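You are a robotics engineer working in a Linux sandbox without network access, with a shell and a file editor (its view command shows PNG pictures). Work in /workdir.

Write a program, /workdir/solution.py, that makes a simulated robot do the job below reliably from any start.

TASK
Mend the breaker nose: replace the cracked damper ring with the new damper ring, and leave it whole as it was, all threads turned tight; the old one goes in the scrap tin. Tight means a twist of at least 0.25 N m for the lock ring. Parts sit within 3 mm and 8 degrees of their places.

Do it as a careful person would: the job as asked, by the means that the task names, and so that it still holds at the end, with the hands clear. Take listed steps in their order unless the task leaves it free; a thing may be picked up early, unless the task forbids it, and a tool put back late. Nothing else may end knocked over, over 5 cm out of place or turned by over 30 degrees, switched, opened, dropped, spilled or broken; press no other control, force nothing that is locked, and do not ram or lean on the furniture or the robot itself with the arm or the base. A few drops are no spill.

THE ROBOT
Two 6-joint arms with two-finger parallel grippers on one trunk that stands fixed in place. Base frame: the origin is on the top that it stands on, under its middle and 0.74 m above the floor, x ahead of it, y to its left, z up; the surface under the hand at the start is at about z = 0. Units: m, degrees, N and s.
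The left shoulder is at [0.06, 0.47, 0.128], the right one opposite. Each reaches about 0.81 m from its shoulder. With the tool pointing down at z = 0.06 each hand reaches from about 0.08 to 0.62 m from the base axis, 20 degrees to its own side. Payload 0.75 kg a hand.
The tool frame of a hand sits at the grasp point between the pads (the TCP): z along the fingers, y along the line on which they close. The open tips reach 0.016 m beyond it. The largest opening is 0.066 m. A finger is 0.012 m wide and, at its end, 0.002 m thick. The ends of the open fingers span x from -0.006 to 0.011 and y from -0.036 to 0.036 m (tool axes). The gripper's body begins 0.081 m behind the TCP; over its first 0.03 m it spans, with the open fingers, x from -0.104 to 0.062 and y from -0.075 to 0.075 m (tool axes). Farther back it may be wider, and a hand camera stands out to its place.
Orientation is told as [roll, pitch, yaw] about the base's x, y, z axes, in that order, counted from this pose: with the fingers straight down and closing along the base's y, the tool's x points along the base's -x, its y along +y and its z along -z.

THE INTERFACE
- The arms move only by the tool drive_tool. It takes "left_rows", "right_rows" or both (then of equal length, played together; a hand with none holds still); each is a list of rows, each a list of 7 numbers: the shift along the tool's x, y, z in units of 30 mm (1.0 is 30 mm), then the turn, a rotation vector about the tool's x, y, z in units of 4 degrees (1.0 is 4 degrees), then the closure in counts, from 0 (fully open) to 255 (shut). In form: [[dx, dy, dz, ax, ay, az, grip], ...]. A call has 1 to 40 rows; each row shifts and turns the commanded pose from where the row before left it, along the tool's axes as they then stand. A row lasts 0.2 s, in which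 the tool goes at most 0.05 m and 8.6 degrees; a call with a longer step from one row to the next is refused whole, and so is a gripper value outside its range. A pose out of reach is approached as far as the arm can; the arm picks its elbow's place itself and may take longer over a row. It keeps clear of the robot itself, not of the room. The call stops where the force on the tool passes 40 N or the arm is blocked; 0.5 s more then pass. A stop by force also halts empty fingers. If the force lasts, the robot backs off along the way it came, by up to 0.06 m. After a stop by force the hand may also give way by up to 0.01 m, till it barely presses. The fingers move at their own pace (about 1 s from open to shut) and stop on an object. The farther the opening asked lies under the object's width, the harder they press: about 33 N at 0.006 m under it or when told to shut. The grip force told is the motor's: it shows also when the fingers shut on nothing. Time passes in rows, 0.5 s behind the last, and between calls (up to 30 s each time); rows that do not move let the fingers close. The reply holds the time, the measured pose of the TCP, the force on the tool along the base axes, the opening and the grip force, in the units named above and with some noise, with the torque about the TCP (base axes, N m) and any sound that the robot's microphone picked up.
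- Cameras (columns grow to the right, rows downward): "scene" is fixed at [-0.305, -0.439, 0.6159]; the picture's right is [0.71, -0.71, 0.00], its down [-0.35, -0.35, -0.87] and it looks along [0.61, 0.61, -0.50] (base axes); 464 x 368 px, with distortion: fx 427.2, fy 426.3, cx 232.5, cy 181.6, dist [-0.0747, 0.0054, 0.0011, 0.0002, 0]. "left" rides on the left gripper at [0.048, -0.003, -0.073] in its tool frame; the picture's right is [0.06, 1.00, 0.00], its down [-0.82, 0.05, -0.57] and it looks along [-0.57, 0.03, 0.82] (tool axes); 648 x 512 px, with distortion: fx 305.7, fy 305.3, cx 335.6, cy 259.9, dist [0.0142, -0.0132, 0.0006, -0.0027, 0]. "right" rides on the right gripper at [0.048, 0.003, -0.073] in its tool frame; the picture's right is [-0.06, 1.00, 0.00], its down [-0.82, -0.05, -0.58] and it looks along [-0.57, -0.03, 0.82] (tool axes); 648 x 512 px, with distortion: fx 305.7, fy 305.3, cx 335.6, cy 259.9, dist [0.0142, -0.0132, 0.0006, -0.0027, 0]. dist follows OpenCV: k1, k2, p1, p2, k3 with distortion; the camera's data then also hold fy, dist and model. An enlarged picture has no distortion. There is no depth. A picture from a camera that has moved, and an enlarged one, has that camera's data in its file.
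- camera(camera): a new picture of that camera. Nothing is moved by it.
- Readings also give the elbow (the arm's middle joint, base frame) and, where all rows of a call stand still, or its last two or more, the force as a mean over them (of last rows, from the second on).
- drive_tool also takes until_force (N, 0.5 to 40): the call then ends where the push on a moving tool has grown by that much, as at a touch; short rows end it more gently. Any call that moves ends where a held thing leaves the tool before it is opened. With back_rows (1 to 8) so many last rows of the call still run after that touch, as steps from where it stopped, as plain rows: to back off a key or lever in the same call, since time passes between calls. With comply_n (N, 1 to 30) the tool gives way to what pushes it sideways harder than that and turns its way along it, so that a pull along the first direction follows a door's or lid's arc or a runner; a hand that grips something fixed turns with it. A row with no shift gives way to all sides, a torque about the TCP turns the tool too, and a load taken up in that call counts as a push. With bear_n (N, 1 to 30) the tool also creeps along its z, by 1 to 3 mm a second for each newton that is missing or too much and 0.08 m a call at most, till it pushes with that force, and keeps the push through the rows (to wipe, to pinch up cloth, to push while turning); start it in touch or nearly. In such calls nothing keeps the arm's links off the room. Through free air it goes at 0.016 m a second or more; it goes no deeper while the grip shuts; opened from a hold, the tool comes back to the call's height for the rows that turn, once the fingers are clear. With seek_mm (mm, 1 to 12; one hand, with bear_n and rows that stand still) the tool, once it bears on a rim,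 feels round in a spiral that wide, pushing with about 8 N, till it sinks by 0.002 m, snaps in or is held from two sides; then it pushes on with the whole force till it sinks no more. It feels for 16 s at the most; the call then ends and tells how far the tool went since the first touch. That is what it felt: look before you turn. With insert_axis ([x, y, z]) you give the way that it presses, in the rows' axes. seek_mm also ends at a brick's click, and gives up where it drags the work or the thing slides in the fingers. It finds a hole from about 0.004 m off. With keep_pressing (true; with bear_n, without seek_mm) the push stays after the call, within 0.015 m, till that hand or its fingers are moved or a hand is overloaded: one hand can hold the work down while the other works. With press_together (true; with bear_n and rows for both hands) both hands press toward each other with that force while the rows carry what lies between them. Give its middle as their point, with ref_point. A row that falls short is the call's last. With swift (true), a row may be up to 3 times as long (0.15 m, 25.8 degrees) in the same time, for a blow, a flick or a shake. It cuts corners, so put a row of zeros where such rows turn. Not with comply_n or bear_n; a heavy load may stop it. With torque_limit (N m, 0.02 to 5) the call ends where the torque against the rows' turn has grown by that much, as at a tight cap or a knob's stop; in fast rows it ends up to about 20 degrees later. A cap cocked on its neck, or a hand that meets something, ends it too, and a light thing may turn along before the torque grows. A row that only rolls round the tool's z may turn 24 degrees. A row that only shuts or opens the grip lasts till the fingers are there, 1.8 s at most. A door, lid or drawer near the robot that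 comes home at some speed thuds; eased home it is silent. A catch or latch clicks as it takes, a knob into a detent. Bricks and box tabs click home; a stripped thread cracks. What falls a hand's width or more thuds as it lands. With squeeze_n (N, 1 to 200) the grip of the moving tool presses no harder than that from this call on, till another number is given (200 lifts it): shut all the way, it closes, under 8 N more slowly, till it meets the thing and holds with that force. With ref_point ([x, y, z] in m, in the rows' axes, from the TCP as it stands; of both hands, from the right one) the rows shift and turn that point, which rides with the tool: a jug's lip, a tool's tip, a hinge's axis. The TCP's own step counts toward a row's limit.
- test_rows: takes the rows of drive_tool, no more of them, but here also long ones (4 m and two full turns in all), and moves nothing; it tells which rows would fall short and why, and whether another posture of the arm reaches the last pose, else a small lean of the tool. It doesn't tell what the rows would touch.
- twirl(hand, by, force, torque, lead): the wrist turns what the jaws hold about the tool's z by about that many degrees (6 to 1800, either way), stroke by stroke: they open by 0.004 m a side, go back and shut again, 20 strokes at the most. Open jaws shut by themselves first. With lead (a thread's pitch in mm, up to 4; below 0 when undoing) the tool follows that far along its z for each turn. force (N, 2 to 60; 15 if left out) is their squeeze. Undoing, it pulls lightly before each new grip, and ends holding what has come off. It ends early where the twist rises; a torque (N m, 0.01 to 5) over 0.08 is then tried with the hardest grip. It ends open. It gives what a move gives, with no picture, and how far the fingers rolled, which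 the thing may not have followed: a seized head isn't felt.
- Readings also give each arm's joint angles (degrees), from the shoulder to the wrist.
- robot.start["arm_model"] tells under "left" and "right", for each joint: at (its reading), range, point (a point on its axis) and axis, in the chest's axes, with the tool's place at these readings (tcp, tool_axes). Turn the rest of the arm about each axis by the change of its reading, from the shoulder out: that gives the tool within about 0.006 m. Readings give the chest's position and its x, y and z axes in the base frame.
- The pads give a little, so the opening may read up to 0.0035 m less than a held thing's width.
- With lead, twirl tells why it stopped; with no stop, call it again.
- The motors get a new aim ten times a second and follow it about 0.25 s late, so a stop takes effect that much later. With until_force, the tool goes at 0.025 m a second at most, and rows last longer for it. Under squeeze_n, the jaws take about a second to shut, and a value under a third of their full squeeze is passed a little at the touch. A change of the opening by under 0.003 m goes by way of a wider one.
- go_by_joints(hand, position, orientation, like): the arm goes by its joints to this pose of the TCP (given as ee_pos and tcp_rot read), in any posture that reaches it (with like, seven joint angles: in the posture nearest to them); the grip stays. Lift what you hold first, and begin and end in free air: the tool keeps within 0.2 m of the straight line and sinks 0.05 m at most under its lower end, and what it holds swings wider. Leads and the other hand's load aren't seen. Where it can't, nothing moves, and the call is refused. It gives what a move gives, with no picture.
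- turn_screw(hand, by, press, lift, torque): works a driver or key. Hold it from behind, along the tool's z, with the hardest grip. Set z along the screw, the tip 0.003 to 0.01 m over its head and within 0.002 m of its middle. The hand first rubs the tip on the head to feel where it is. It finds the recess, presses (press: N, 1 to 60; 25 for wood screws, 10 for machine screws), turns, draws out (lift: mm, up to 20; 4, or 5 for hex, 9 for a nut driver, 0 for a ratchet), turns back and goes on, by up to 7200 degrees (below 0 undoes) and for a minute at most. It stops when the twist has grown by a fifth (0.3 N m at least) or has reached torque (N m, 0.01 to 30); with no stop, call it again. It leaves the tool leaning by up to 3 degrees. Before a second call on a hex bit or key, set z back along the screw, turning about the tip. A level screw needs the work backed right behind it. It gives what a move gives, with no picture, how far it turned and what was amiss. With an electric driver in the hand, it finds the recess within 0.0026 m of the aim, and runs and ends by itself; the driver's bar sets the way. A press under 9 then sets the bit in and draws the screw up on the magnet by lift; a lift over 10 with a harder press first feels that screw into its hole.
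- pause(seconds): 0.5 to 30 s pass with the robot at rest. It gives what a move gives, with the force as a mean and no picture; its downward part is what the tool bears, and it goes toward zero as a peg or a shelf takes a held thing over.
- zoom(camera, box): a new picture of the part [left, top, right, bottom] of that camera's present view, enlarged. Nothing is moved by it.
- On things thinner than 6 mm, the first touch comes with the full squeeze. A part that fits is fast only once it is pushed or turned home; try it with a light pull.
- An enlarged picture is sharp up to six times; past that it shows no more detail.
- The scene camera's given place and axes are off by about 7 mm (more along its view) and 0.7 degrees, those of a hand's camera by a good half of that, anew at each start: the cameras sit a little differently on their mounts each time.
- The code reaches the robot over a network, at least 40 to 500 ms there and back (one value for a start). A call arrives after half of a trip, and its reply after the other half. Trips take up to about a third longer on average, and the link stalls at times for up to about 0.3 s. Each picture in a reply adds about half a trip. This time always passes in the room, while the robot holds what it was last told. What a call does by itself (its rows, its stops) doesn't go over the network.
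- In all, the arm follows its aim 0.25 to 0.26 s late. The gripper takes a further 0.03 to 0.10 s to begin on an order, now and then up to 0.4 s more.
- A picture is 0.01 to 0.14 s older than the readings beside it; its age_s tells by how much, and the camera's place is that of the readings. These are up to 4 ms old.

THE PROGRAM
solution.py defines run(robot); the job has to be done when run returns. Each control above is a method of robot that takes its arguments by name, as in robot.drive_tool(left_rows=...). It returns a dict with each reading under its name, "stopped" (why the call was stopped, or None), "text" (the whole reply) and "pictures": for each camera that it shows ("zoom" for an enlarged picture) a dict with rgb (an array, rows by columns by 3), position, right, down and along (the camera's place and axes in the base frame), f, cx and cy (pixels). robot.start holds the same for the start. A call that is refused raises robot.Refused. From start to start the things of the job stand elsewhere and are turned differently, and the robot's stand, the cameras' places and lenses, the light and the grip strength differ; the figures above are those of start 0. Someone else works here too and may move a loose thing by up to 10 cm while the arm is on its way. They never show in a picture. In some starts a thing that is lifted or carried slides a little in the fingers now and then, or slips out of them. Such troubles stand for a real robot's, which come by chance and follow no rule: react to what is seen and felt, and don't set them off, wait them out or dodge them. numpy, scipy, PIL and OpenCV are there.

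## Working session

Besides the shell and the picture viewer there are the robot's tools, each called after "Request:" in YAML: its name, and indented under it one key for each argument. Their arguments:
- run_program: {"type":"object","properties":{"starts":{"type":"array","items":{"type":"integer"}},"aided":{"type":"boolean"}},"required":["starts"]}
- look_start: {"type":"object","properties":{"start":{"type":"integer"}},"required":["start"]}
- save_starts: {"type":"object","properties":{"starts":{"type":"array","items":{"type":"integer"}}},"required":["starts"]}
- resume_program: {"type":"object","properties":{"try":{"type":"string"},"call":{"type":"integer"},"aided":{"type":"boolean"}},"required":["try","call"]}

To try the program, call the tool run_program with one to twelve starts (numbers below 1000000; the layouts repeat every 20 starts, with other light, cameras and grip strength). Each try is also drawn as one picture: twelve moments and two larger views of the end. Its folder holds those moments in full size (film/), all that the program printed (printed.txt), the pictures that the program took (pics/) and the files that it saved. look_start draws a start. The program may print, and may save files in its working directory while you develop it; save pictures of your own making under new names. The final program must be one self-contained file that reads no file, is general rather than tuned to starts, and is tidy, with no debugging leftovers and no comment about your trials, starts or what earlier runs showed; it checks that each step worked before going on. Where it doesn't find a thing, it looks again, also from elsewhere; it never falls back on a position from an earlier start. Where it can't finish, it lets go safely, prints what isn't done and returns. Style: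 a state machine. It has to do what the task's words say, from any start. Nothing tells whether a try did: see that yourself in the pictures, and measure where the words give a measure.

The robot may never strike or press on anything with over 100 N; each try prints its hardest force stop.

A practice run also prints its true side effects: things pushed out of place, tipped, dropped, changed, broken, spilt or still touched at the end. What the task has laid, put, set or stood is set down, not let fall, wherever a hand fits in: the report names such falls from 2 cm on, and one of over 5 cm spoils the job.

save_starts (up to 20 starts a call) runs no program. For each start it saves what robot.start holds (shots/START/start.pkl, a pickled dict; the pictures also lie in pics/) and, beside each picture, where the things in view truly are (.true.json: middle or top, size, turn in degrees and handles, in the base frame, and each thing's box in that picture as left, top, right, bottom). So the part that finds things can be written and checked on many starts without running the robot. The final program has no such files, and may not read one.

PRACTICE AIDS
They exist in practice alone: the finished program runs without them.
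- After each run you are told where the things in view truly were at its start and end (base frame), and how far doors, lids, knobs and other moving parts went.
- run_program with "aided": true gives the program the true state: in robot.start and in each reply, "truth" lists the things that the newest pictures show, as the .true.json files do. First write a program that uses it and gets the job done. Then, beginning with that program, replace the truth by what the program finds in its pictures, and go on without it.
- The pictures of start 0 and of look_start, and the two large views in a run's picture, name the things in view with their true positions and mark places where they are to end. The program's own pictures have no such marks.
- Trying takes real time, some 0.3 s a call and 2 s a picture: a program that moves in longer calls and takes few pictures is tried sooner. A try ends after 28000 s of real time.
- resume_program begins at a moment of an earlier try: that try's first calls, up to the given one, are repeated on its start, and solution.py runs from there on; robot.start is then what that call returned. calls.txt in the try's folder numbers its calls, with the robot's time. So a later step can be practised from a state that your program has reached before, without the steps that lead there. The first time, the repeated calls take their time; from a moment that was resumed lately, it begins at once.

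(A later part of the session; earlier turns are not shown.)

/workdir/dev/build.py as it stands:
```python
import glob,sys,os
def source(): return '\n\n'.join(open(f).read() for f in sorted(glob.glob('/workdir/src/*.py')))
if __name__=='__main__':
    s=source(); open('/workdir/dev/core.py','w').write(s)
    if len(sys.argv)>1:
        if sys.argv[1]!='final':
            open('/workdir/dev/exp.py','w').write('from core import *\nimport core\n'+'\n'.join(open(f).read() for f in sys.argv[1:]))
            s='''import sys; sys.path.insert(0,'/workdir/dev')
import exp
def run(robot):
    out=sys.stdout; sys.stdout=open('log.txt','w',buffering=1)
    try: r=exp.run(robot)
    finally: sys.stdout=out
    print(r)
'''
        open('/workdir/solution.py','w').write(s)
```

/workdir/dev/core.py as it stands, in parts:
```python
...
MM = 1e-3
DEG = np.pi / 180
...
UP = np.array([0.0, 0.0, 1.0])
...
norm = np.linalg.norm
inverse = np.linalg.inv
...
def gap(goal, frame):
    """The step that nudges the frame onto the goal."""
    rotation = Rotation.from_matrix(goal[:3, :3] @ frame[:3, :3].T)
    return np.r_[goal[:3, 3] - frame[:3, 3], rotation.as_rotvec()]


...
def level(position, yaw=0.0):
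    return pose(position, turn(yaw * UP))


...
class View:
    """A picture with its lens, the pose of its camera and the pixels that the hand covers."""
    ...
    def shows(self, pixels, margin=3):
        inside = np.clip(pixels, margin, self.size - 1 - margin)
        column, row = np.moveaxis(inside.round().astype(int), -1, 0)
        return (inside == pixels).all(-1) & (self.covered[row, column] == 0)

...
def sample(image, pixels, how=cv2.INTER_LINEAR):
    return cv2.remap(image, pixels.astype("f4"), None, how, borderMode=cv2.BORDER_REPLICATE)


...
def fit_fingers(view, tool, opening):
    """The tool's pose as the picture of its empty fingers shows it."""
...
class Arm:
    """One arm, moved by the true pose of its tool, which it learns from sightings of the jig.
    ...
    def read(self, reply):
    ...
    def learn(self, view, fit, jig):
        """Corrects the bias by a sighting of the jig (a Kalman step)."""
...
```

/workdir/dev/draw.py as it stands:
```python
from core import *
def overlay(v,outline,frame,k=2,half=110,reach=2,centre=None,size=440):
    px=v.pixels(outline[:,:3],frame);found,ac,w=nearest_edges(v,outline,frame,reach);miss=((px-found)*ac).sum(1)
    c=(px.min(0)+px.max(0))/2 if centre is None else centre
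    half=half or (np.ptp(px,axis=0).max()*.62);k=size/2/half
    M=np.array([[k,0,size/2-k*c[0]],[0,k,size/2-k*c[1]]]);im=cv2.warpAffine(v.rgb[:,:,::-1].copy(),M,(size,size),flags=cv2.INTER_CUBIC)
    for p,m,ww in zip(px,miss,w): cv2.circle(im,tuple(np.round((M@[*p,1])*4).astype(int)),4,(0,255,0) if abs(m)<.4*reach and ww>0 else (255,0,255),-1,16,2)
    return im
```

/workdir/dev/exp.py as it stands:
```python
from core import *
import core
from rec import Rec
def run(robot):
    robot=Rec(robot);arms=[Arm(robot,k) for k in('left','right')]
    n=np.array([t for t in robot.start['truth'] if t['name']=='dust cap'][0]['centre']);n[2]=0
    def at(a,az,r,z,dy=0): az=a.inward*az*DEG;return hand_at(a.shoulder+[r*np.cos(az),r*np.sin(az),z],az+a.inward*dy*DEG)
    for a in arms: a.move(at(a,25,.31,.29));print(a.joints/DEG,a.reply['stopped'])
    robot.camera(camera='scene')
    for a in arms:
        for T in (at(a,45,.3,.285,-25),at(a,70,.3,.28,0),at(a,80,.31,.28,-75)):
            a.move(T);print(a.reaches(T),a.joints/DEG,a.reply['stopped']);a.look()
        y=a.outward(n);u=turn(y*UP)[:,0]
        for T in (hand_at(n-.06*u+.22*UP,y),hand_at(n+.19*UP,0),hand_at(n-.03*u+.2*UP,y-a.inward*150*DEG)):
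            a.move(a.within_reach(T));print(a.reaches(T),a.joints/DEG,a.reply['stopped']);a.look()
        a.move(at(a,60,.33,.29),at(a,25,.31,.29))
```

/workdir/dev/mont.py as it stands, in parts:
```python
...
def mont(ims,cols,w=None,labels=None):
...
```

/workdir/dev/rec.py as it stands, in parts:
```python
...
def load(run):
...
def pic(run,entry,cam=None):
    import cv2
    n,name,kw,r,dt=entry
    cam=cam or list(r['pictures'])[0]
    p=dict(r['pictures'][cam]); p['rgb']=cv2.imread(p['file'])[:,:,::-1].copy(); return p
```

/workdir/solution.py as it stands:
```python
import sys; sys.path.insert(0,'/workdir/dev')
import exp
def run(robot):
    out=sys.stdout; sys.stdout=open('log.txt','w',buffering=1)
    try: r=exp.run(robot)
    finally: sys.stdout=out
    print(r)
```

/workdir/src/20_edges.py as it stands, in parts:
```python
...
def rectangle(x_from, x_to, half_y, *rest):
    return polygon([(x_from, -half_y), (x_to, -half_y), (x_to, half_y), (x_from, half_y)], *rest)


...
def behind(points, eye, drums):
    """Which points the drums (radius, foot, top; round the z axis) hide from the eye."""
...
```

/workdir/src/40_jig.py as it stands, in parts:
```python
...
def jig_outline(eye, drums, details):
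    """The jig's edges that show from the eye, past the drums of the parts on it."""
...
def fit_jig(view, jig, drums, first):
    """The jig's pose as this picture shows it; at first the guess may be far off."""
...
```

View /workdir/v/a.png

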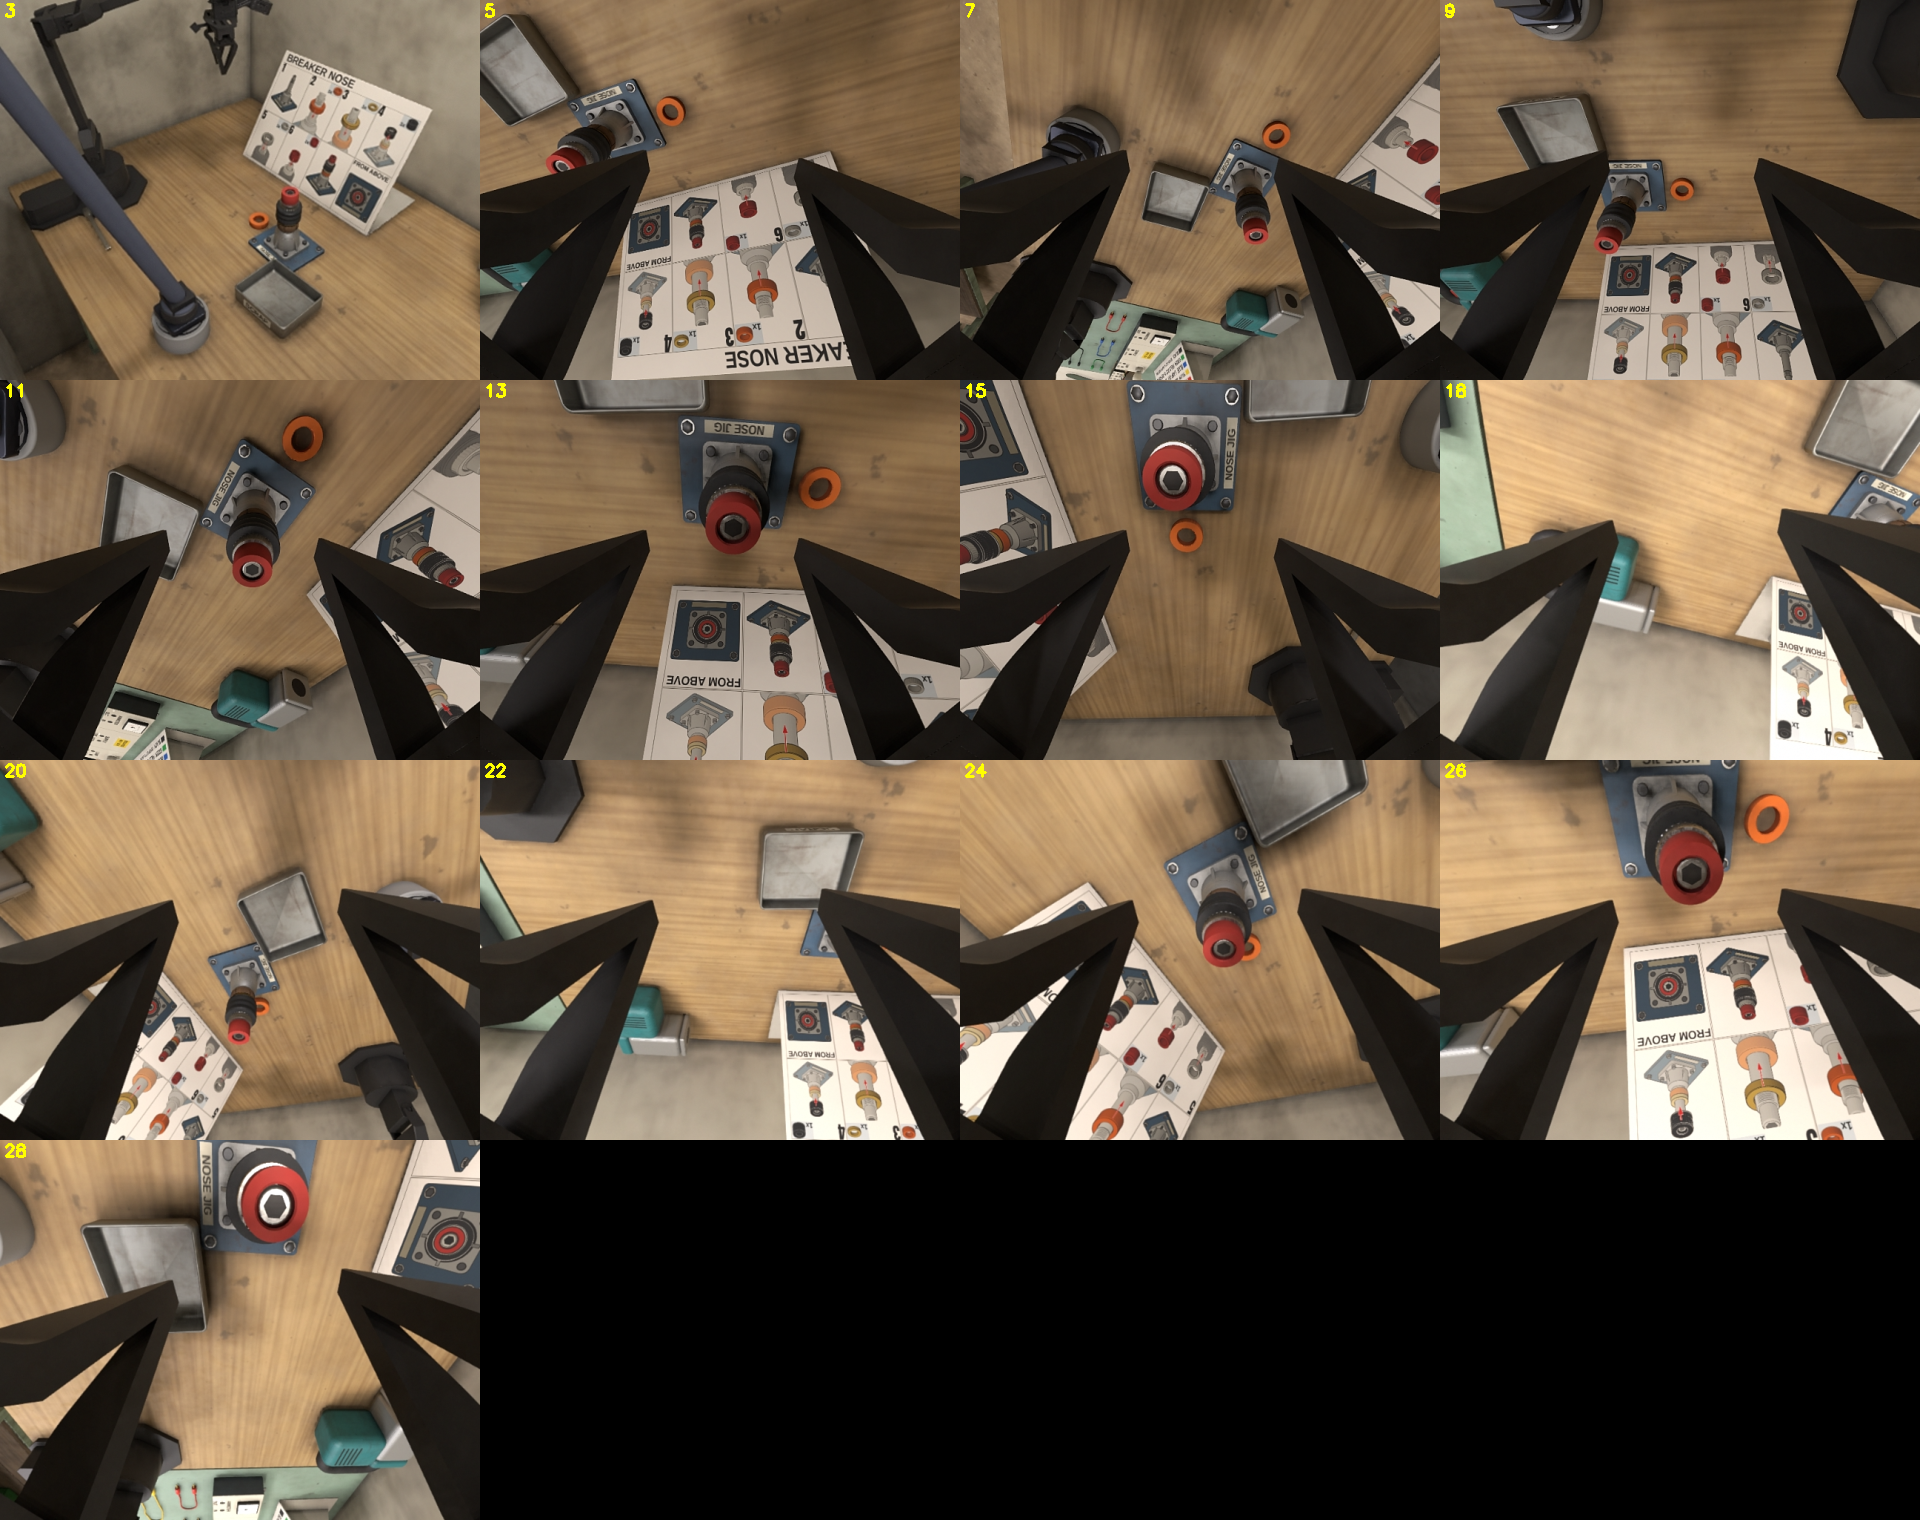

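```bash
cd /workdir && cat > dev/m2.py <<'E'
import sys,glob; sys.path.insert(0,'/workdir/dev')
from rec import *; from mont import mont; import cv2
ims=[];lab=[]
for r in sorted(glob.glob('/workdir/runs/%03d_*'%int(sys.argv[1]))):
    run,L=load(r)
    for n in sys.argv[4:]:
        ims.append(pic(run,L[int(n)])['rgb'][:,:,::-1].copy());lab.append(r[-3:]+':'+n)
cv2.imwrite('/workdir/v/a.png',mont(ims,int(sys.argv[2]),int(sys.argv[3]),lab))
E
python3 dev/m2.py 12 6 320 3 7 20; cat dev/t5.py; ls shots
```

```text
import sys; sys.path.insert(0,'/workdir/dev')
from core import *; from rec import *; from mont import mont
np.set_printoptions(precision=2,suppress=True,linewidth=200)
ims=[]
for rn,side in(('runs/008_start8','right'),('runs/008_start2','left')):
    run,L=load(rn);st=L[0][3]
    for c in st['pictures']: st['pictures'][c]=pic(run,L[0],c)
    class R: start=st
    a=Arm(R,side);C=a.command;D=[]
    for e in L[1:]:
        if side+'_rows' in e[2]:
            q0=a.joints;Cs=[]
            for r in e[2][side+'_rows']: C=C@pose(np.array(r[:3])*.03,turn(np.array(r[3:6])*4*DEG));Cs.append(C)
            a.read(e[3]);z=a.tool[2,3]
            free=e[3][side+'_gripper_force']<5 or z>.185
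            if len(Cs)>3 and free and not any(e[2][side+'_rows'][-2][:6]): D.append((q0,a.chain.solve(Cs[-2],a.joints),a.chain.solve(Cs[-1],a.joints),a.joints))
    D=np.array(D)/DEG
    for j in range(5):
        im=np.full((300,380,3),255,'u1');cv2.line(im,(190,0),(190,300),(0,0,0));sc=60 if j==1 else 150
        for k in np.arange(-2,2.1,.5): cv2.line(im,(0,int(150-k*sc)),(380,int(150-k*sc)),(200,200,200) if k else (0,0,0))
        for d in D: cv2.circle(im,(int(190+np.arcsinh((d[3,j]-d[0,j])*3)*35),int(150-(d[1,j]-d[3,j])*sc)),3,(int(np.clip((d[3,1]-20)*12,0,255)),0,int(np.clip(255-(d[3,1]-20)*12,0,255))),-1)
        ims.append(im)
    print(len(D),np.corrcoef((D[:,2]-D[:,3]).T)[1],(D[:,2]-D[:,3]).mean(0),(D[:,2]-D[:,3]).std(0))
cv2.imwrite('v/a.png',mont(ims,5))
0
1
10
11
12
13
14
15
16
17
18
19
2
3
4
5
6
7
8
9
```

View /workdir/v/a.png

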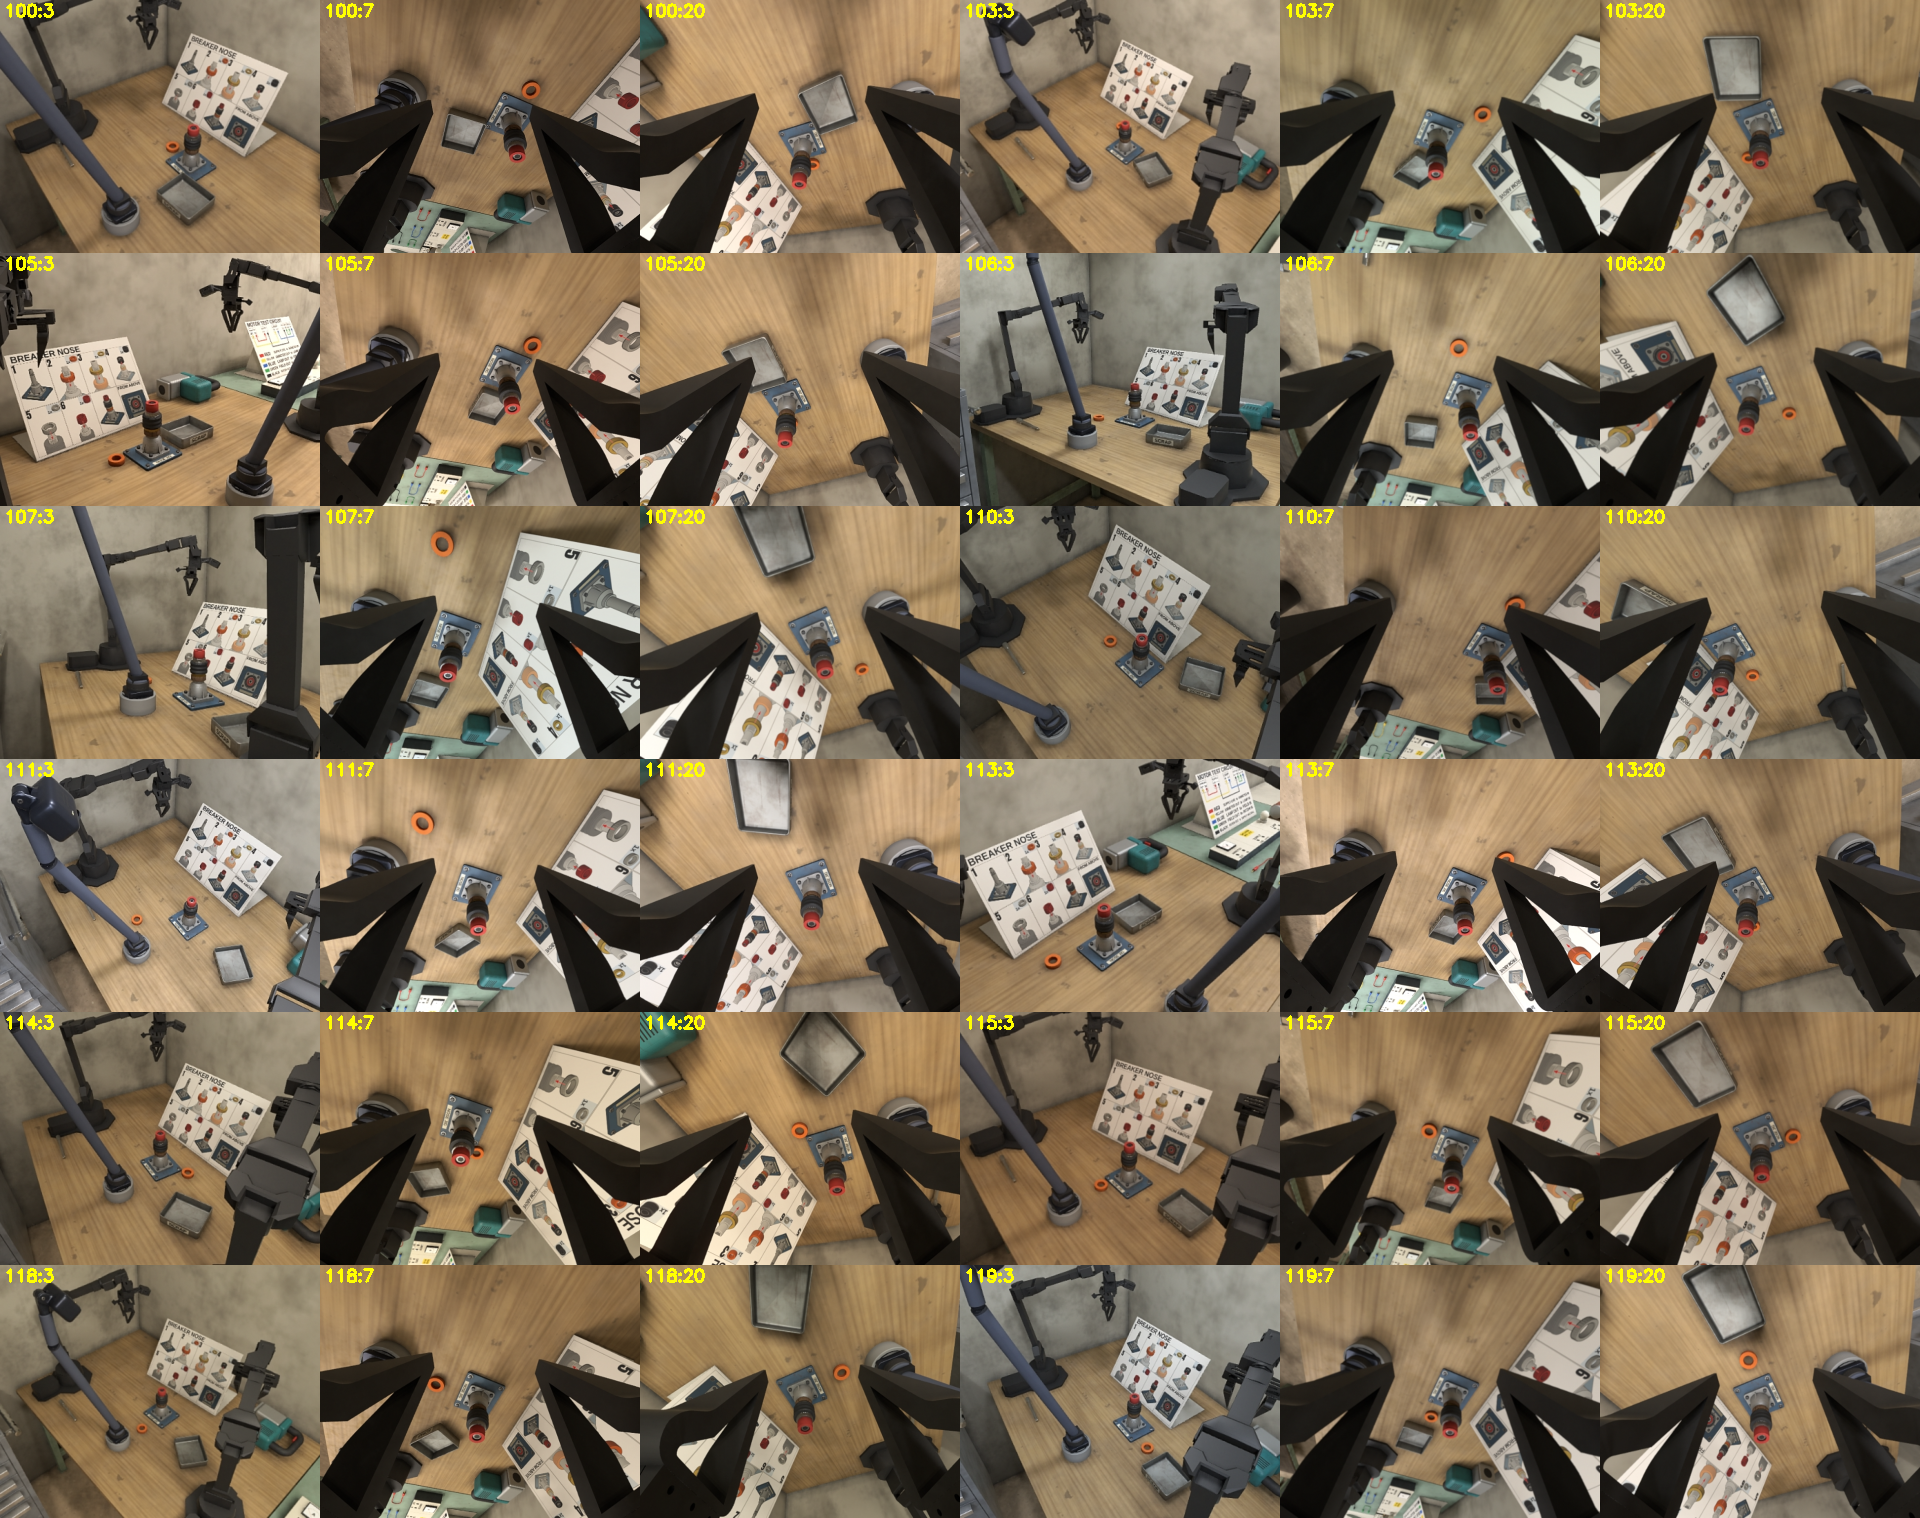

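```bash
cd /workdir && cat dev/e0.py; cat dev/t3.py | head -50
```

```text
from rec import Rec
np.set_printoptions(precision=1,suppress=True,linewidth=200)
def down(xy,z,yaw,x=0.0):
    return pose([xy[0],xy[1],z],turn(yaw*UP)@FINGERS_DOWN)@pose([-x,0,-.016])
class X:
    def __init__(s,robot):
        s.robot=robot=Rec(robot)
        s.nose=np.array([t for t in robot.start['truth'] if t['name']=='dust cap'][0]['centre']);s.nose[2]=0;s.jig=pose(s.nose)
        s.arms={k:Arm(robot,k) for k in('left','right')}
        for k,a in s.arms.items():
            v=View(robot.start['pictures'][k]);f=fit_fingers(v,a.tool,a.opening);a.mount=inverse(f.frame)@v.camera
        s.A,s.B=[s.arms[k] for k in(('right','left') if s.nose[1]<.01 else('left','right'))]
        s.drums=list(np.array([(23,66,80),(22,80,89),(27.2,89,121),(20,121,133),(18,133,155)])*MM)
        s.yaw=bearing(s.nose-s.A.shoulder);s.sg=np.sign(s.B.shoulder[1])
    def begin(s):
        s.B.move(down([.2,.24*s.sg],.28,-s.sg*70*DEG))
        u=np.array([np.cos(s.yaw),np.sin(s.yaw),0])
        s.A.move(down(s.nose-.05*u,.23,s.yaw));s.sight()
        s.A.move(down(s.nose,.19,s.yaw*.3));s.sight()
        s.A.move(down(s.nose,.18,s.yaw));s.sight()
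    def sight(s):
        a=s.A;v=a.look();f=fit_jig(v,s.jig,s.drums,finger_mask(v,a.tool,a.opening),a.sighted_at is None);T=a.tool
        if f.share>.7:a.learn(v,f,s.jig)
        print(s.robot.n,'sight %.2f'%f.share,f.count,gap(a.tool,T)/[MM,MM,MM,DEG,DEG,DEG])
    def say(s,w,st=None):
        a=s.A;T=a.tool;r=a.reply
        print(s.robot.n,w,(carried(T,np.array([0,0,.016]))-s.nose)/MM,'tilt',T[:2,2]/DEG,'yaw %.1f'%(bearing(-T[:,0])/DEG),'w %.1f'%(a.opening/MM),r[a.side+'_gripper_force'],r[a.side+'_force'],r[a.side+'_wrist_torque'],st or '')
    def side(s,p=None):
        v=View(s.robot.start['pictures']['scene']);u=v.pixels(s.nose+[0,0,.125] if p is None else np.array(p))
        s.robot.zoom(camera='scene',box=[int(u[0]-45),int(u[1]-36),int(u[0]+45),int(u[1]+36)])
    def zoom(s): s.robot.zoom(camera=s.A.side,box=[176,30,496,283])
    def save(s):
        import pickle
        r=s.robot;s.st=r.start;s.robot=None
        for a in s.arms.values():a.robot=None
        pickle.dump((r.n,{k:v for k,v in s.__dict__.items() if k not in('arms','A','B')},{k:a.__dict__ for k,a in s.arms.items()},s.A.side),open(f'state_{r.n}.pkl','wb'));print('SAVED',r.n)
        s.robot=r
        for a in s.arms.values():a.robot=r
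    @staticmethod
    def load(robot,f):
        import pickle
        n,d,ar,side=pickle.load(open(f,'rb'));s=X.__new__(X);s.__dict__=d;s.robot=Rec(robot);s.robot.n=n;s.robot.start=s.st;s.arms={}
        for k in ar:
            a=s.arms[k]=Arm.__new__(Arm);a.__dict__=ar[k];a.robot=s.robot
            if k==side:s.A=a
            else:s.B=a
        return s
    def extra(s): return [l for l in s.A.reply['text'].split('\n') if not l.startswith(('left','right','chest','t:'))]
def roll(A,deg,step=20,rise=0):
    n=int(np.ceil(abs(deg)/step));A.command=A.command@pose([0,0,-rise],turn(deg*DEG*UP))
    return [[0,0,-rise/n/.03,0,0,deg/n/4,A.closure]]*n
def held(x,part):
    A=x.A;v=A.look();G=A.tool@pose([.001,0,.016+part.pinch],FINGERS_DOWN)
    f=fit_part(v,part,G,[3*MM,.3*MM,2*MM,.2*DEG,3*DEG],np.zeros(v.rgb.shape[:2],'u1'));H=inverse(A.tool)@f.frame
    m=finger_mask(v,A.tool,A.opening)
    cv2.fillConvexPoly(m,cv2.convexHull(v.pixels(np.vstack([circle(part.radius+MM,z,24) for z in(0,part.height)])[:,:3],f.frame).round().astype('i4')),1)
    g=fit_jig(v,x.jig,x.drums[:-1],m,False);T=A.tool
    if g.share>.8:A.learn(v,g,x.jig)
    print(x.robot.n,'held %.2f'%f.share,H[:3,3]/MM,H[:2,2]/DEG,'jig %.2f'%g.share,g.count,gap(A.tool,T)[:3]/MM);return H
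import sys; sys.path.insert(0,'/workdir/dev')
from core import *; from rec import *; import time,pickle,glob
from draw import *;from mont import mont
np.set_printoptions(precision=2,suppress=True,linewidth=200)
def replay(rn):
    run,L=load(rn);st=L[0][3];nose=np.array([t for t in st['truth'] if t['name']=='dust cap'][0]['centre']);nose[2]=0;jig=pose(nose)
    fs=sorted(glob.glob(rn+'/state_*.pkl'),key=lambda f:int(f.split('_')[-1][:-4]));ns=[int(f.split('_')[-1][:-4]) for f in fs]
    for part,f in zip([CAP,None,LOCK,SLEEVE,COLLAR,OLD],fs):
        if part is None: continue
        n,d,ar,side=pickle.load(open(f,'rb'));a=Arm.__new__(Arm);a.__dict__=ar[side]
        for k in(n-2,n+2,n+8):
            class R: camera=staticmethod(lambda camera:{'pictures':{camera:pic(run,L[k])}})
            a.robot=R;a.read(L[k-1][3]);v=a.look();T=a.tool
            G=pose(carried(T,np.array([.001,0,.016+part.pinch])))
            if k==n+8:G[2,3]=0
            yield part,v,G,finger_mask(v,T,a.opening),T,k==n+8
S=[list(s) for rn in('runs/008_start8','runs/008_start2') for s in replay(rn)];ims=[]
for part in(CAP,LOCK,SLEEVE,COLLAR,OLD):
    ss=[s for s in S if s[0]==part];p=part
    for s in ss:
        _,v,G,m,T,tb=s
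        if not tb:
            hull=cv2.convexHull(v.pixels(circle(p.radius,p.height,30)[:,:3],G).round().astype('i4'));cv2.fillConvexPoly(m,hull,0)
        fs=[fit_outline(v,lambda F:unmasked(v,tube_outline(p,v.eye(F)),F,m),pose(np.random.randn(3)*.002)@G,[.004]*3+[.01,.01,1e-4],(6,4,3,2,2)) for i in range(12)]
        f=max(fs,key=lambda f:f.count);s[2]=F=f.frame
        o=unmasked(v,tube_outline(p,v.eye(F)),F,m);ims.append(overlay(v,o,F,half=0,size=320))
        found,ac,w=nearest_edges(v,o,F,3);px=v.pixels(o[:,:3],F);rad=norm(o[:,:2],axis=1);d=((v.pixels(o[:,:3]*np.c_[1+1e-3/rad,1+1e-3/rad,1+0*rad],F)-px)*ac).sum(1);e=((found-px)*ac).sum(1)/d
        print(p.name,tb,'%.2f'%f.share,(inverse(T)@F)[:3,3]*1e3 if not tb else F[:3,3]*1e3,F[:2,2]/DEG,np.array([np.median(e[(abs(rad-r)<1e-4)&(abs(o[:,2]-z)<1e-4)&(w>0)]) for r,z in((p.radius,p.height),(p.bore,p.height),(p.radius,0),(p.bore,0))]))
cv2.imwrite('v/a.png',mont(ims,6))
```

```bash
cd /workdir && cat > src/35_table.py <<'E'
# ---------------------------------------------------------------- the table seen from above

CELL = 2 * MM
TABLE = np.dstack(np.mgrid[-0.06:0.6:CELL, -0.44:0.44:CELL, 0:1])


def from_above(view, z):
    """The picture's colours laid on the table's cells at that height, and which cells it shows."""
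    pixels = view.pixels(TABLE + z * UP)
    return sample(view.smooth, pixels), view.shows(pixels)


def at_cells(chart, points):
    return sample(chart.astype("f4"), np.atleast_2d(points - TABLE[0, 0])[None, :, 1::-1] / CELL)[0]


def around(position, radius):
    return norm((TABLE - position)[..., :2], axis=2) < radius


def peaks(score, count, apart):
    """The places of a chart's highest scores."""
    score = score.copy()
    for _ in range(count):
        best = np.unravel_index(score.argmax(), score.shape)
        if score[best] <= 0:
            return
        yield TABLE[best]
        score[around(TABLE[best], apart)] = 0
E
cat >> src/40_jig.py <<'E'


def find_jig(view, drums):
    """The jig, looked for wherever the table is blue, or None."""
    colours, shown = from_above(view, 7 * MM)
    blue = shown & (colours[..., 2] > 1.08 * colours[..., 0] + 2) & (colours[..., 2] > 0.97 * colours[..., 1])
    places = list(peaks(cv2.GaussianBlur(blue.astype("f4"), (0, 0), 45 * MM / CELL) - 0.05, 3, 0.1))
    for yaw in sorted(np.arange(-72, 91, 18) * DEG, key=abs):
        for place in places:
            fit = fit_jig(view, level(place, yaw), drums, True)
            if fit.share > 0.8 and fit.count > 120:
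                return fit
    return None
E
cat > dev/lab.py <<'E'
import sys,glob,time,pickle; sys.path.insert(0,'/workdir/dev')
from core import *; from rec import *; from mont import mont; from draw import overlay
np.set_printoptions(precision=1,suppress=True,linewidth=200)
DR=list(np.array([(23,66,80),(22,80,89),(27.2,89,121),(20,121,133),(18,133,155)])*MM)
class Lab:
    def __init__(s,r):
        s.run,s.L=load(r);st=s.L[0][3]
        for c in st['pictures']: st['pictures'][c]=pic(s.run,s.L[0],c)
        s.start=st;s.arms={k:Arm(s,k) for k in('left','right')}
        for k,a in s.arms.items():
            v=View(st['pictures'][k]);f=fit_fingers(v,a.tool,a.opening);a.mount=inverse(f.frame)@v.camera
        s.T={t['name']:t for e in s.L[::-1] for t in e[3].get('truth',[]) if 'centre' in t}
        s.nose=np.array(s.T['dust cap']['centre'])*[1,1,0]
    def camera(s,camera): return {'pictures':{camera:pic(s.run,s.L[s.k])}}
    def look(s,k):
        s.k=k;a=s.arms[list(s.L[k][3]['pictures'])[0]];a.read(s.L[k-1][3]);return a,a.look()
E
cat > dev/t6.py <<'E'
from lab import *
S=[]
for r in sorted(glob.glob('/workdir/runs/012_*')):
    l=Lab(r);jig=None;V={}
    for ks in((7,11,13,15,5,9),(20,24,26,28,18,22)):
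        a,v=l.look(ks[0]);t=time.time();f=find_jig(v,DR)
        if f is None: print(r,ks[0],'NONE',time.time()-t);continue
        if jig is None: jig=level(l.nose)
        o='%s %d %.2f %d %s %.1fs|'%(r[-3:],ks[0],f.share,f.count,(f.frame[:3,3]-l.nose)/MM,time.time()-t)
        a.learn(v,f,jig);V[ks[0]]=v
        for k in ks[1:]:
            a,v=l.look(k);f=fit_jig(v,jig,DR,False);T=a.tool
            if f.share>.75:a.learn(v,f,jig)
            o+=' %.2f/%d/%.1f'%(f.share,f.count,norm(gap(T,a.tool)[:3])/MM);V[k]=v
        print(o,a.bias[:6]/DEG,a.bias[6:]/MM)
    S.append((r,l.T,{k:(v.camera,v.covered) for k,v in V.items()}))
pickle.dump(S,open('/workdir/dev/S12.pkl','wb'))
E
python3 dev/build.py && cd dev && python3 t6.py
```

```text
/workdir/runs/012_start100 7 NONE 8.62885856628418
100 20 0.88 190 [-6.3  5.3  3.5] 0.3s| 0.93/194/4.3 0.97/146/0.6 0.96/181/0.5 0.89/102/1.9 0.88/51/0.1 [ 0.8  0.6 -0.6 -2.6  1.1 -2. ] [1.2 2.3 0.5]
/workdir/runs/012_start103 7 NONE 9.426728010177612
103 20 0.85 186 [17.2 -7.5 -0.7] 0.4s| 0.90/202/3.1 0.97/223/1.5 0.99/204/0.8 0.94/195/0.9 0.87/86/1.9 [-0.3 -0.  -0.3  1.9 -0.2 -1.9] [ 2.1 -3.2  0.7]
105 7 0.92 199 [-2.   9.9 -2.7] 0.4s| 0.93/196/1.8 0.97/225/1.2 0.97/212/1.6 0.79/176/4.4 0.85/128/2.7 [-0.2  0.5 -0.8 -1.  -0.8 -1.2] [-8.9 -0.9 -0.6]
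105 20 0.88 190 [35.6 -4.9  4.1] 0.4s| 0.90/191/8.2 0.99/224/0.7 1.00/209/0.6 0.82/107/1.1 0.79/48/0.3 [-1.3  0.4 -1.1  3.6  1.6 -3.1] [-0.  -4.2 -0.3]
/workdir/runs/012_start106 7 NONE 7.717193841934204
/workdir/runs/012_start106 20 NONE 6.761712074279785
107 7 0.90 219 [-18.3 -25.4  14. ] 0.3s| 0.90/203/1.6 0.96/163/0.7 0.99/154/1.1 0.89/104/1.7 0.95/144/0.9 [ 1.   0.5 -0.4 -3.6  2.6 -0.4] [ 5.8 -1.1  0.7]
/workdir/runs/012_start107 20 NONE 8.039597749710083
110 7 0.88 167 [35.6 23.4  2. ] 0.7s| 0.93/194/5.6 0.97/224/1.0 0.98/215/1.2 0.92/108/3.1 0.83/150/1.6 [-1.3  0.1 -0.7  4.7 -0.8 -2.3] [-2.9  4.5 -0.4]
110 20 0.94 194 [23.8  5.2  8.8] 0.2s| 0.97/204/3.4 0.98/236/1.6 0.99/177/1.8 0.93/41/1.7 0.90/145/1.1 [-0.8 -0.  -0.8  3.9  1.8 -0.2] [ 7.5 -7.5 -0.3]
111 7 0.93 202 [-20.1   7.7  -1.9] 0.8s| 0.89/188/1.8 0.98/212/0.6 0.98/174/1.1 0.95/188/2.2 0.87/149/0.8 [ 1.3  0.5 -0.4 -4.4 -1.4 -1.7] [-6.3 -2.6 -0.6]
111 20 0.95 208 [-15.1   3.3   1.9] 0.2s| 0.95/201/1.7 0.95/218/1.3 0.98/178/1.1 0.95/191/0.6 0.88/155/0.9 [ 0.9  0.4 -0.1 -2.9  0.  -0.5] [-0.5  1.3  0.3]
113 7 0.91 196 [ 8.  16.7 -5.3] 0.4s| 0.96/201/1.7 0.97/228/1.4 0.98/216/1.1 0.85/116/2.9 0.79/61/1.2 [-0.8  0.1 -0.2  1.2 -1.8 -0. ] [-10.8   1.8   1.5]
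113 20 0.94 201 [12.1  3.1  3.1] 0.3s| 0.97/206/2.7 0.97/226/1.0 1.00/212/1.3 0.96/163/2.8 0.90/75/0.6 [-1.   0.4 -0.7  2.7  0.4  1.8] [-1.8 -3.3 -0.1]
/workdir/runs/012_start114 7 NONE 6.747406959533691
114 20 0.85 199 [0.7 8.9 7.2] 0.2s| 0.96/217/3.2 0.95/218/1.5 0.97/170/0.9 0.90/92/1.4 0.97/145/1.4 [ 0.4  0.6 -0.4 -1.4  0.9 -2.2] [ 2.3  0.2 -0.5]
/workdir/runs/012_start115 7 NONE 4.079707860946655
115 20 0.85 187 [21.8 -9.8 -0.2] 0.2s| 0.94/200/2.8 0.95/221/1.2 0.98/212/1.0 0.91/225/2.5 0.91/129/0.9 [-0.9  0.3 -0.5  3.2 -0.3 -0.9] [-1.3 -3.9 -0.1]
118 7 0.93 202 [-4.3 -3.3  1.8] 0.9s| 0.94/199/2.9 0.95/220/1.3 0.94/170/1.6 0.90/195/2.7 0.87/129/3.1 [ 0.3  0.  -1.   0.6  1.3  2.1] [ 3.5  2.1 -1.6]
118 20 0.94 206 [ 18.6 -10.   -1.4] 0.3s| 0.96/204/2.3 0.97/225/1.4 0.98/210/0.9 0.92/227/1.2 0.90/151/1.1 [-0.9  0.3 -0.5  3.2 -0.7  0.8] [-2.1 -4.3  0.5]
/workdir/runs/012_start119 7 NONE 6.601312637329102
/workdir/runs/012_start119 20 NONE 7.105557918548584
```

```bash
cd /workdir/dev && cat > t7.py <<'E'
from lab import *
np.set_printoptions(precision=2)
S=[]
def tint(c): l=np.log(c+8);return np.stack([l[...,0]-l[...,1],l[...,1]-l[...,2],l.mean(-1)],-1)
for r in sorted(glob.glob('/workdir/runs/012_*')):
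    l=Lab(r);jig=level(l.nose);V={}
    for ks in((7,11,13,15,5,9),(20,24,26,28,18,22)):
        a,v=l.look(ks[0]);f=fit_jig(v,jig,DR,True)
        o='%s %d %.2f %d|'%(r[-3:],ks[0],f.share,f.count)
        a.learn(v,f,jig);V[ks[0]]=v
        c,sh=from_above(v,0);wood=np.median(tint(c[sh&around(np.array([.15,0,0]),.2)]),0)
        P=rectangle(-.04,.047,.049,.007,.012,.004)[:,:3];P=P[~behind(P,v.eye(jig),[*JIG_DRUMS,*DR])]
        pl=np.median(tint(sample(v.smooth,v.pixels(P,jig)[None])[0]),0)
        for k in ks[1:]:
            a,v=l.look(k);f=fit_jig(v,jig,DR,False);T=a.tool
            if f.share>.75:a.learn(v,f,jig)
            o+=' %.2f'%(f.share);V[k]=v
        print(o,wood,pl,pl-wood)
    S.append((r,l.T,{k:(v.camera,v.covered) for k,v in V.items()}))
pickle.dump(S,open('/workdir/dev/S12.pkl','wb'))
E
python3 t7.py
```

```text
100 7 0.82 155| 0.87 0.93 0.94 0.76 0.83 [0.2  0.28 4.71] [-0.09 -0.09  4.47] [-0.29 -0.36 -0.24]
100 20 0.88 191| 0.92 0.97 0.96 0.90 0.88 [0.21 0.3  4.94] [-0.13 -0.12  4.7 ] [-0.34 -0.43 -0.25]
103 7 0.77 169| 0.87 0.97 0.96 0.93 0.84 [0.11 0.27 4.91] [-0.19 -0.11  4.68] [-0.3  -0.38 -0.22]
103 20 0.85 186| 0.91 0.97 0.99 0.94 0.87 [0.18 0.33 4.79] [-0.15 -0.11  4.56] [-0.33 -0.43 -0.22]
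105 7 0.90 195| 0.92 0.97 0.97 0.79 0.85 [0.21 0.3  4.94] [-0.08 -0.08  4.68] [-0.29 -0.38 -0.26]
105 20 0.88 190| 0.89 0.99 1.00 0.82 0.77 [0.2  0.32 4.98] [-0.13 -0.12  4.67] [-0.33 -0.44 -0.31]
106 7 0.76 165| 0.84 0.97 0.97 0.89 0.87 [0.13 0.25 5.02] [-0.17 -0.14  4.76] [-0.3  -0.39 -0.27]
106 20 0.79 170| 0.89 0.96 0.98 0.89 0.86 [0.17 0.3  4.87] [-0.17 -0.13  4.67] [-0.34 -0.43 -0.2 ]
107 7 0.89 216| 0.90 0.96 0.97 0.90 0.95 [0.12 0.23 4.93] [-0.17 -0.14  4.74] [-0.29 -0.37 -0.18]
107 20 0.83 187| 0.96 0.96 1.00 0.92 0.92 [0.17 0.29 4.95] [-0.15 -0.13  4.71] [-0.32 -0.41 -0.25]
110 7 0.88 167| 0.94 0.97 0.98 0.92 0.83 [0.17 0.27 4.83] [-0.13 -0.12  4.48] [-0.31 -0.39 -0.35]
110 20 0.94 195| 0.97 0.98 0.99 0.91 0.89 [0.17 0.31 4.89] [-0.17 -0.14  4.62] [-0.34 -0.44 -0.27]
111 7 0.94 204| 0.89 0.98 0.98 0.95 0.86 [0.16 0.24 5.07] [-0.14 -0.13  4.84] [-0.3  -0.37 -0.23]
111 20 0.95 208| 0.95 0.95 0.98 0.95 0.88 [0.18 0.27 5.03] [-0.14 -0.15  4.79] [-0.33 -0.41 -0.24]
113 7 0.94 202| 0.95 0.97 0.98 0.85 0.82 [0.17 0.25 5.08] [-0.13 -0.14  4.79] [-0.3  -0.39 -0.28]
113 20 0.94 201| 0.97 0.97 1.00 0.96 0.90 [0.19 0.3  4.83] [-0.14 -0.13  4.61] [-0.33 -0.43 -0.22]
114 7 0.79 185| 0.85 0.97 0.96 0.85 0.96 [0.22 0.37 4.83] [-0.07 -0.02  4.66] [-0.29 -0.39 -0.16]
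114 20 0.85 199| 0.96 0.95 0.97 0.90 0.97 [0.23 0.39 4.83] [-0.1  -0.04  4.51] [-0.33 -0.43 -0.31]
115 7 0.71 157| 0.79 0.93 0.93 0.81 0.91 [0.2  0.32 4.85] [-0.1  -0.08  4.59] [-0.3  -0.39 -0.26]
115 20 0.85 187| 0.93 0.96 0.98 0.91 0.89 [0.23 0.35 4.73] [-0.1  -0.09  4.52] [-0.33 -0.44 -0.21]
118 7 0.91 199| 0.96 0.95 0.94 0.90 0.86 [0.21 0.34 4.77] [-0.09 -0.05  4.5 ] [-0.3  -0.38 -0.27]
118 20 0.94 206| 0.96 0.97 0.98 0.93 0.90 [0.2  0.37 4.7 ] [-0.16 -0.07  4.42] [-0.36 -0.44 -0.28]
119 7 0.77 169| 0.88 0.97 0.96 0.88 0.88 [0.17 0.27 4.84] [-0.14 -0.13  4.6 ] [-0.3  -0.39 -0.25]
119 20 0.90 197| 0.95 0.97 0.99 0.93 0.88 [0.18 0.29 4.93] [-0.15 -0.14  4.72] [-0.33 -0.43 -0.21]
```

```bash
cd /workdir/dev && cat >> lab.py <<'E'
def S12():
    for r,T,C in pickle.load(open('/workdir/dev/S12.pkl','rb')):
        run,L=load(r);V={}
        for k,(c,m) in C.items(): v=V[k]=View(pic(run,L[k]));v.camera=c;v.covered=m
        yield r[-3:],T,level(np.array(T['dust cap']['centre'])*[1,1,0]),V
E
cat > t8.py <<'E'
from lab import *
ims=[]
for r,T,jig,V in S12():
    if r in('115','106'):
        for k in(7,11,13,5):
            v=V[k];f=fit_jig(v,jig,DR,False);ims.append(overlay(v,jig_outline(v.eye(f.frame),DR,True),f.frame,half=0,size=480))
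cv2.imwrite('../v/a.png',mont(ims,4))
E
python3 t8.py
```

```text
(no output)
```

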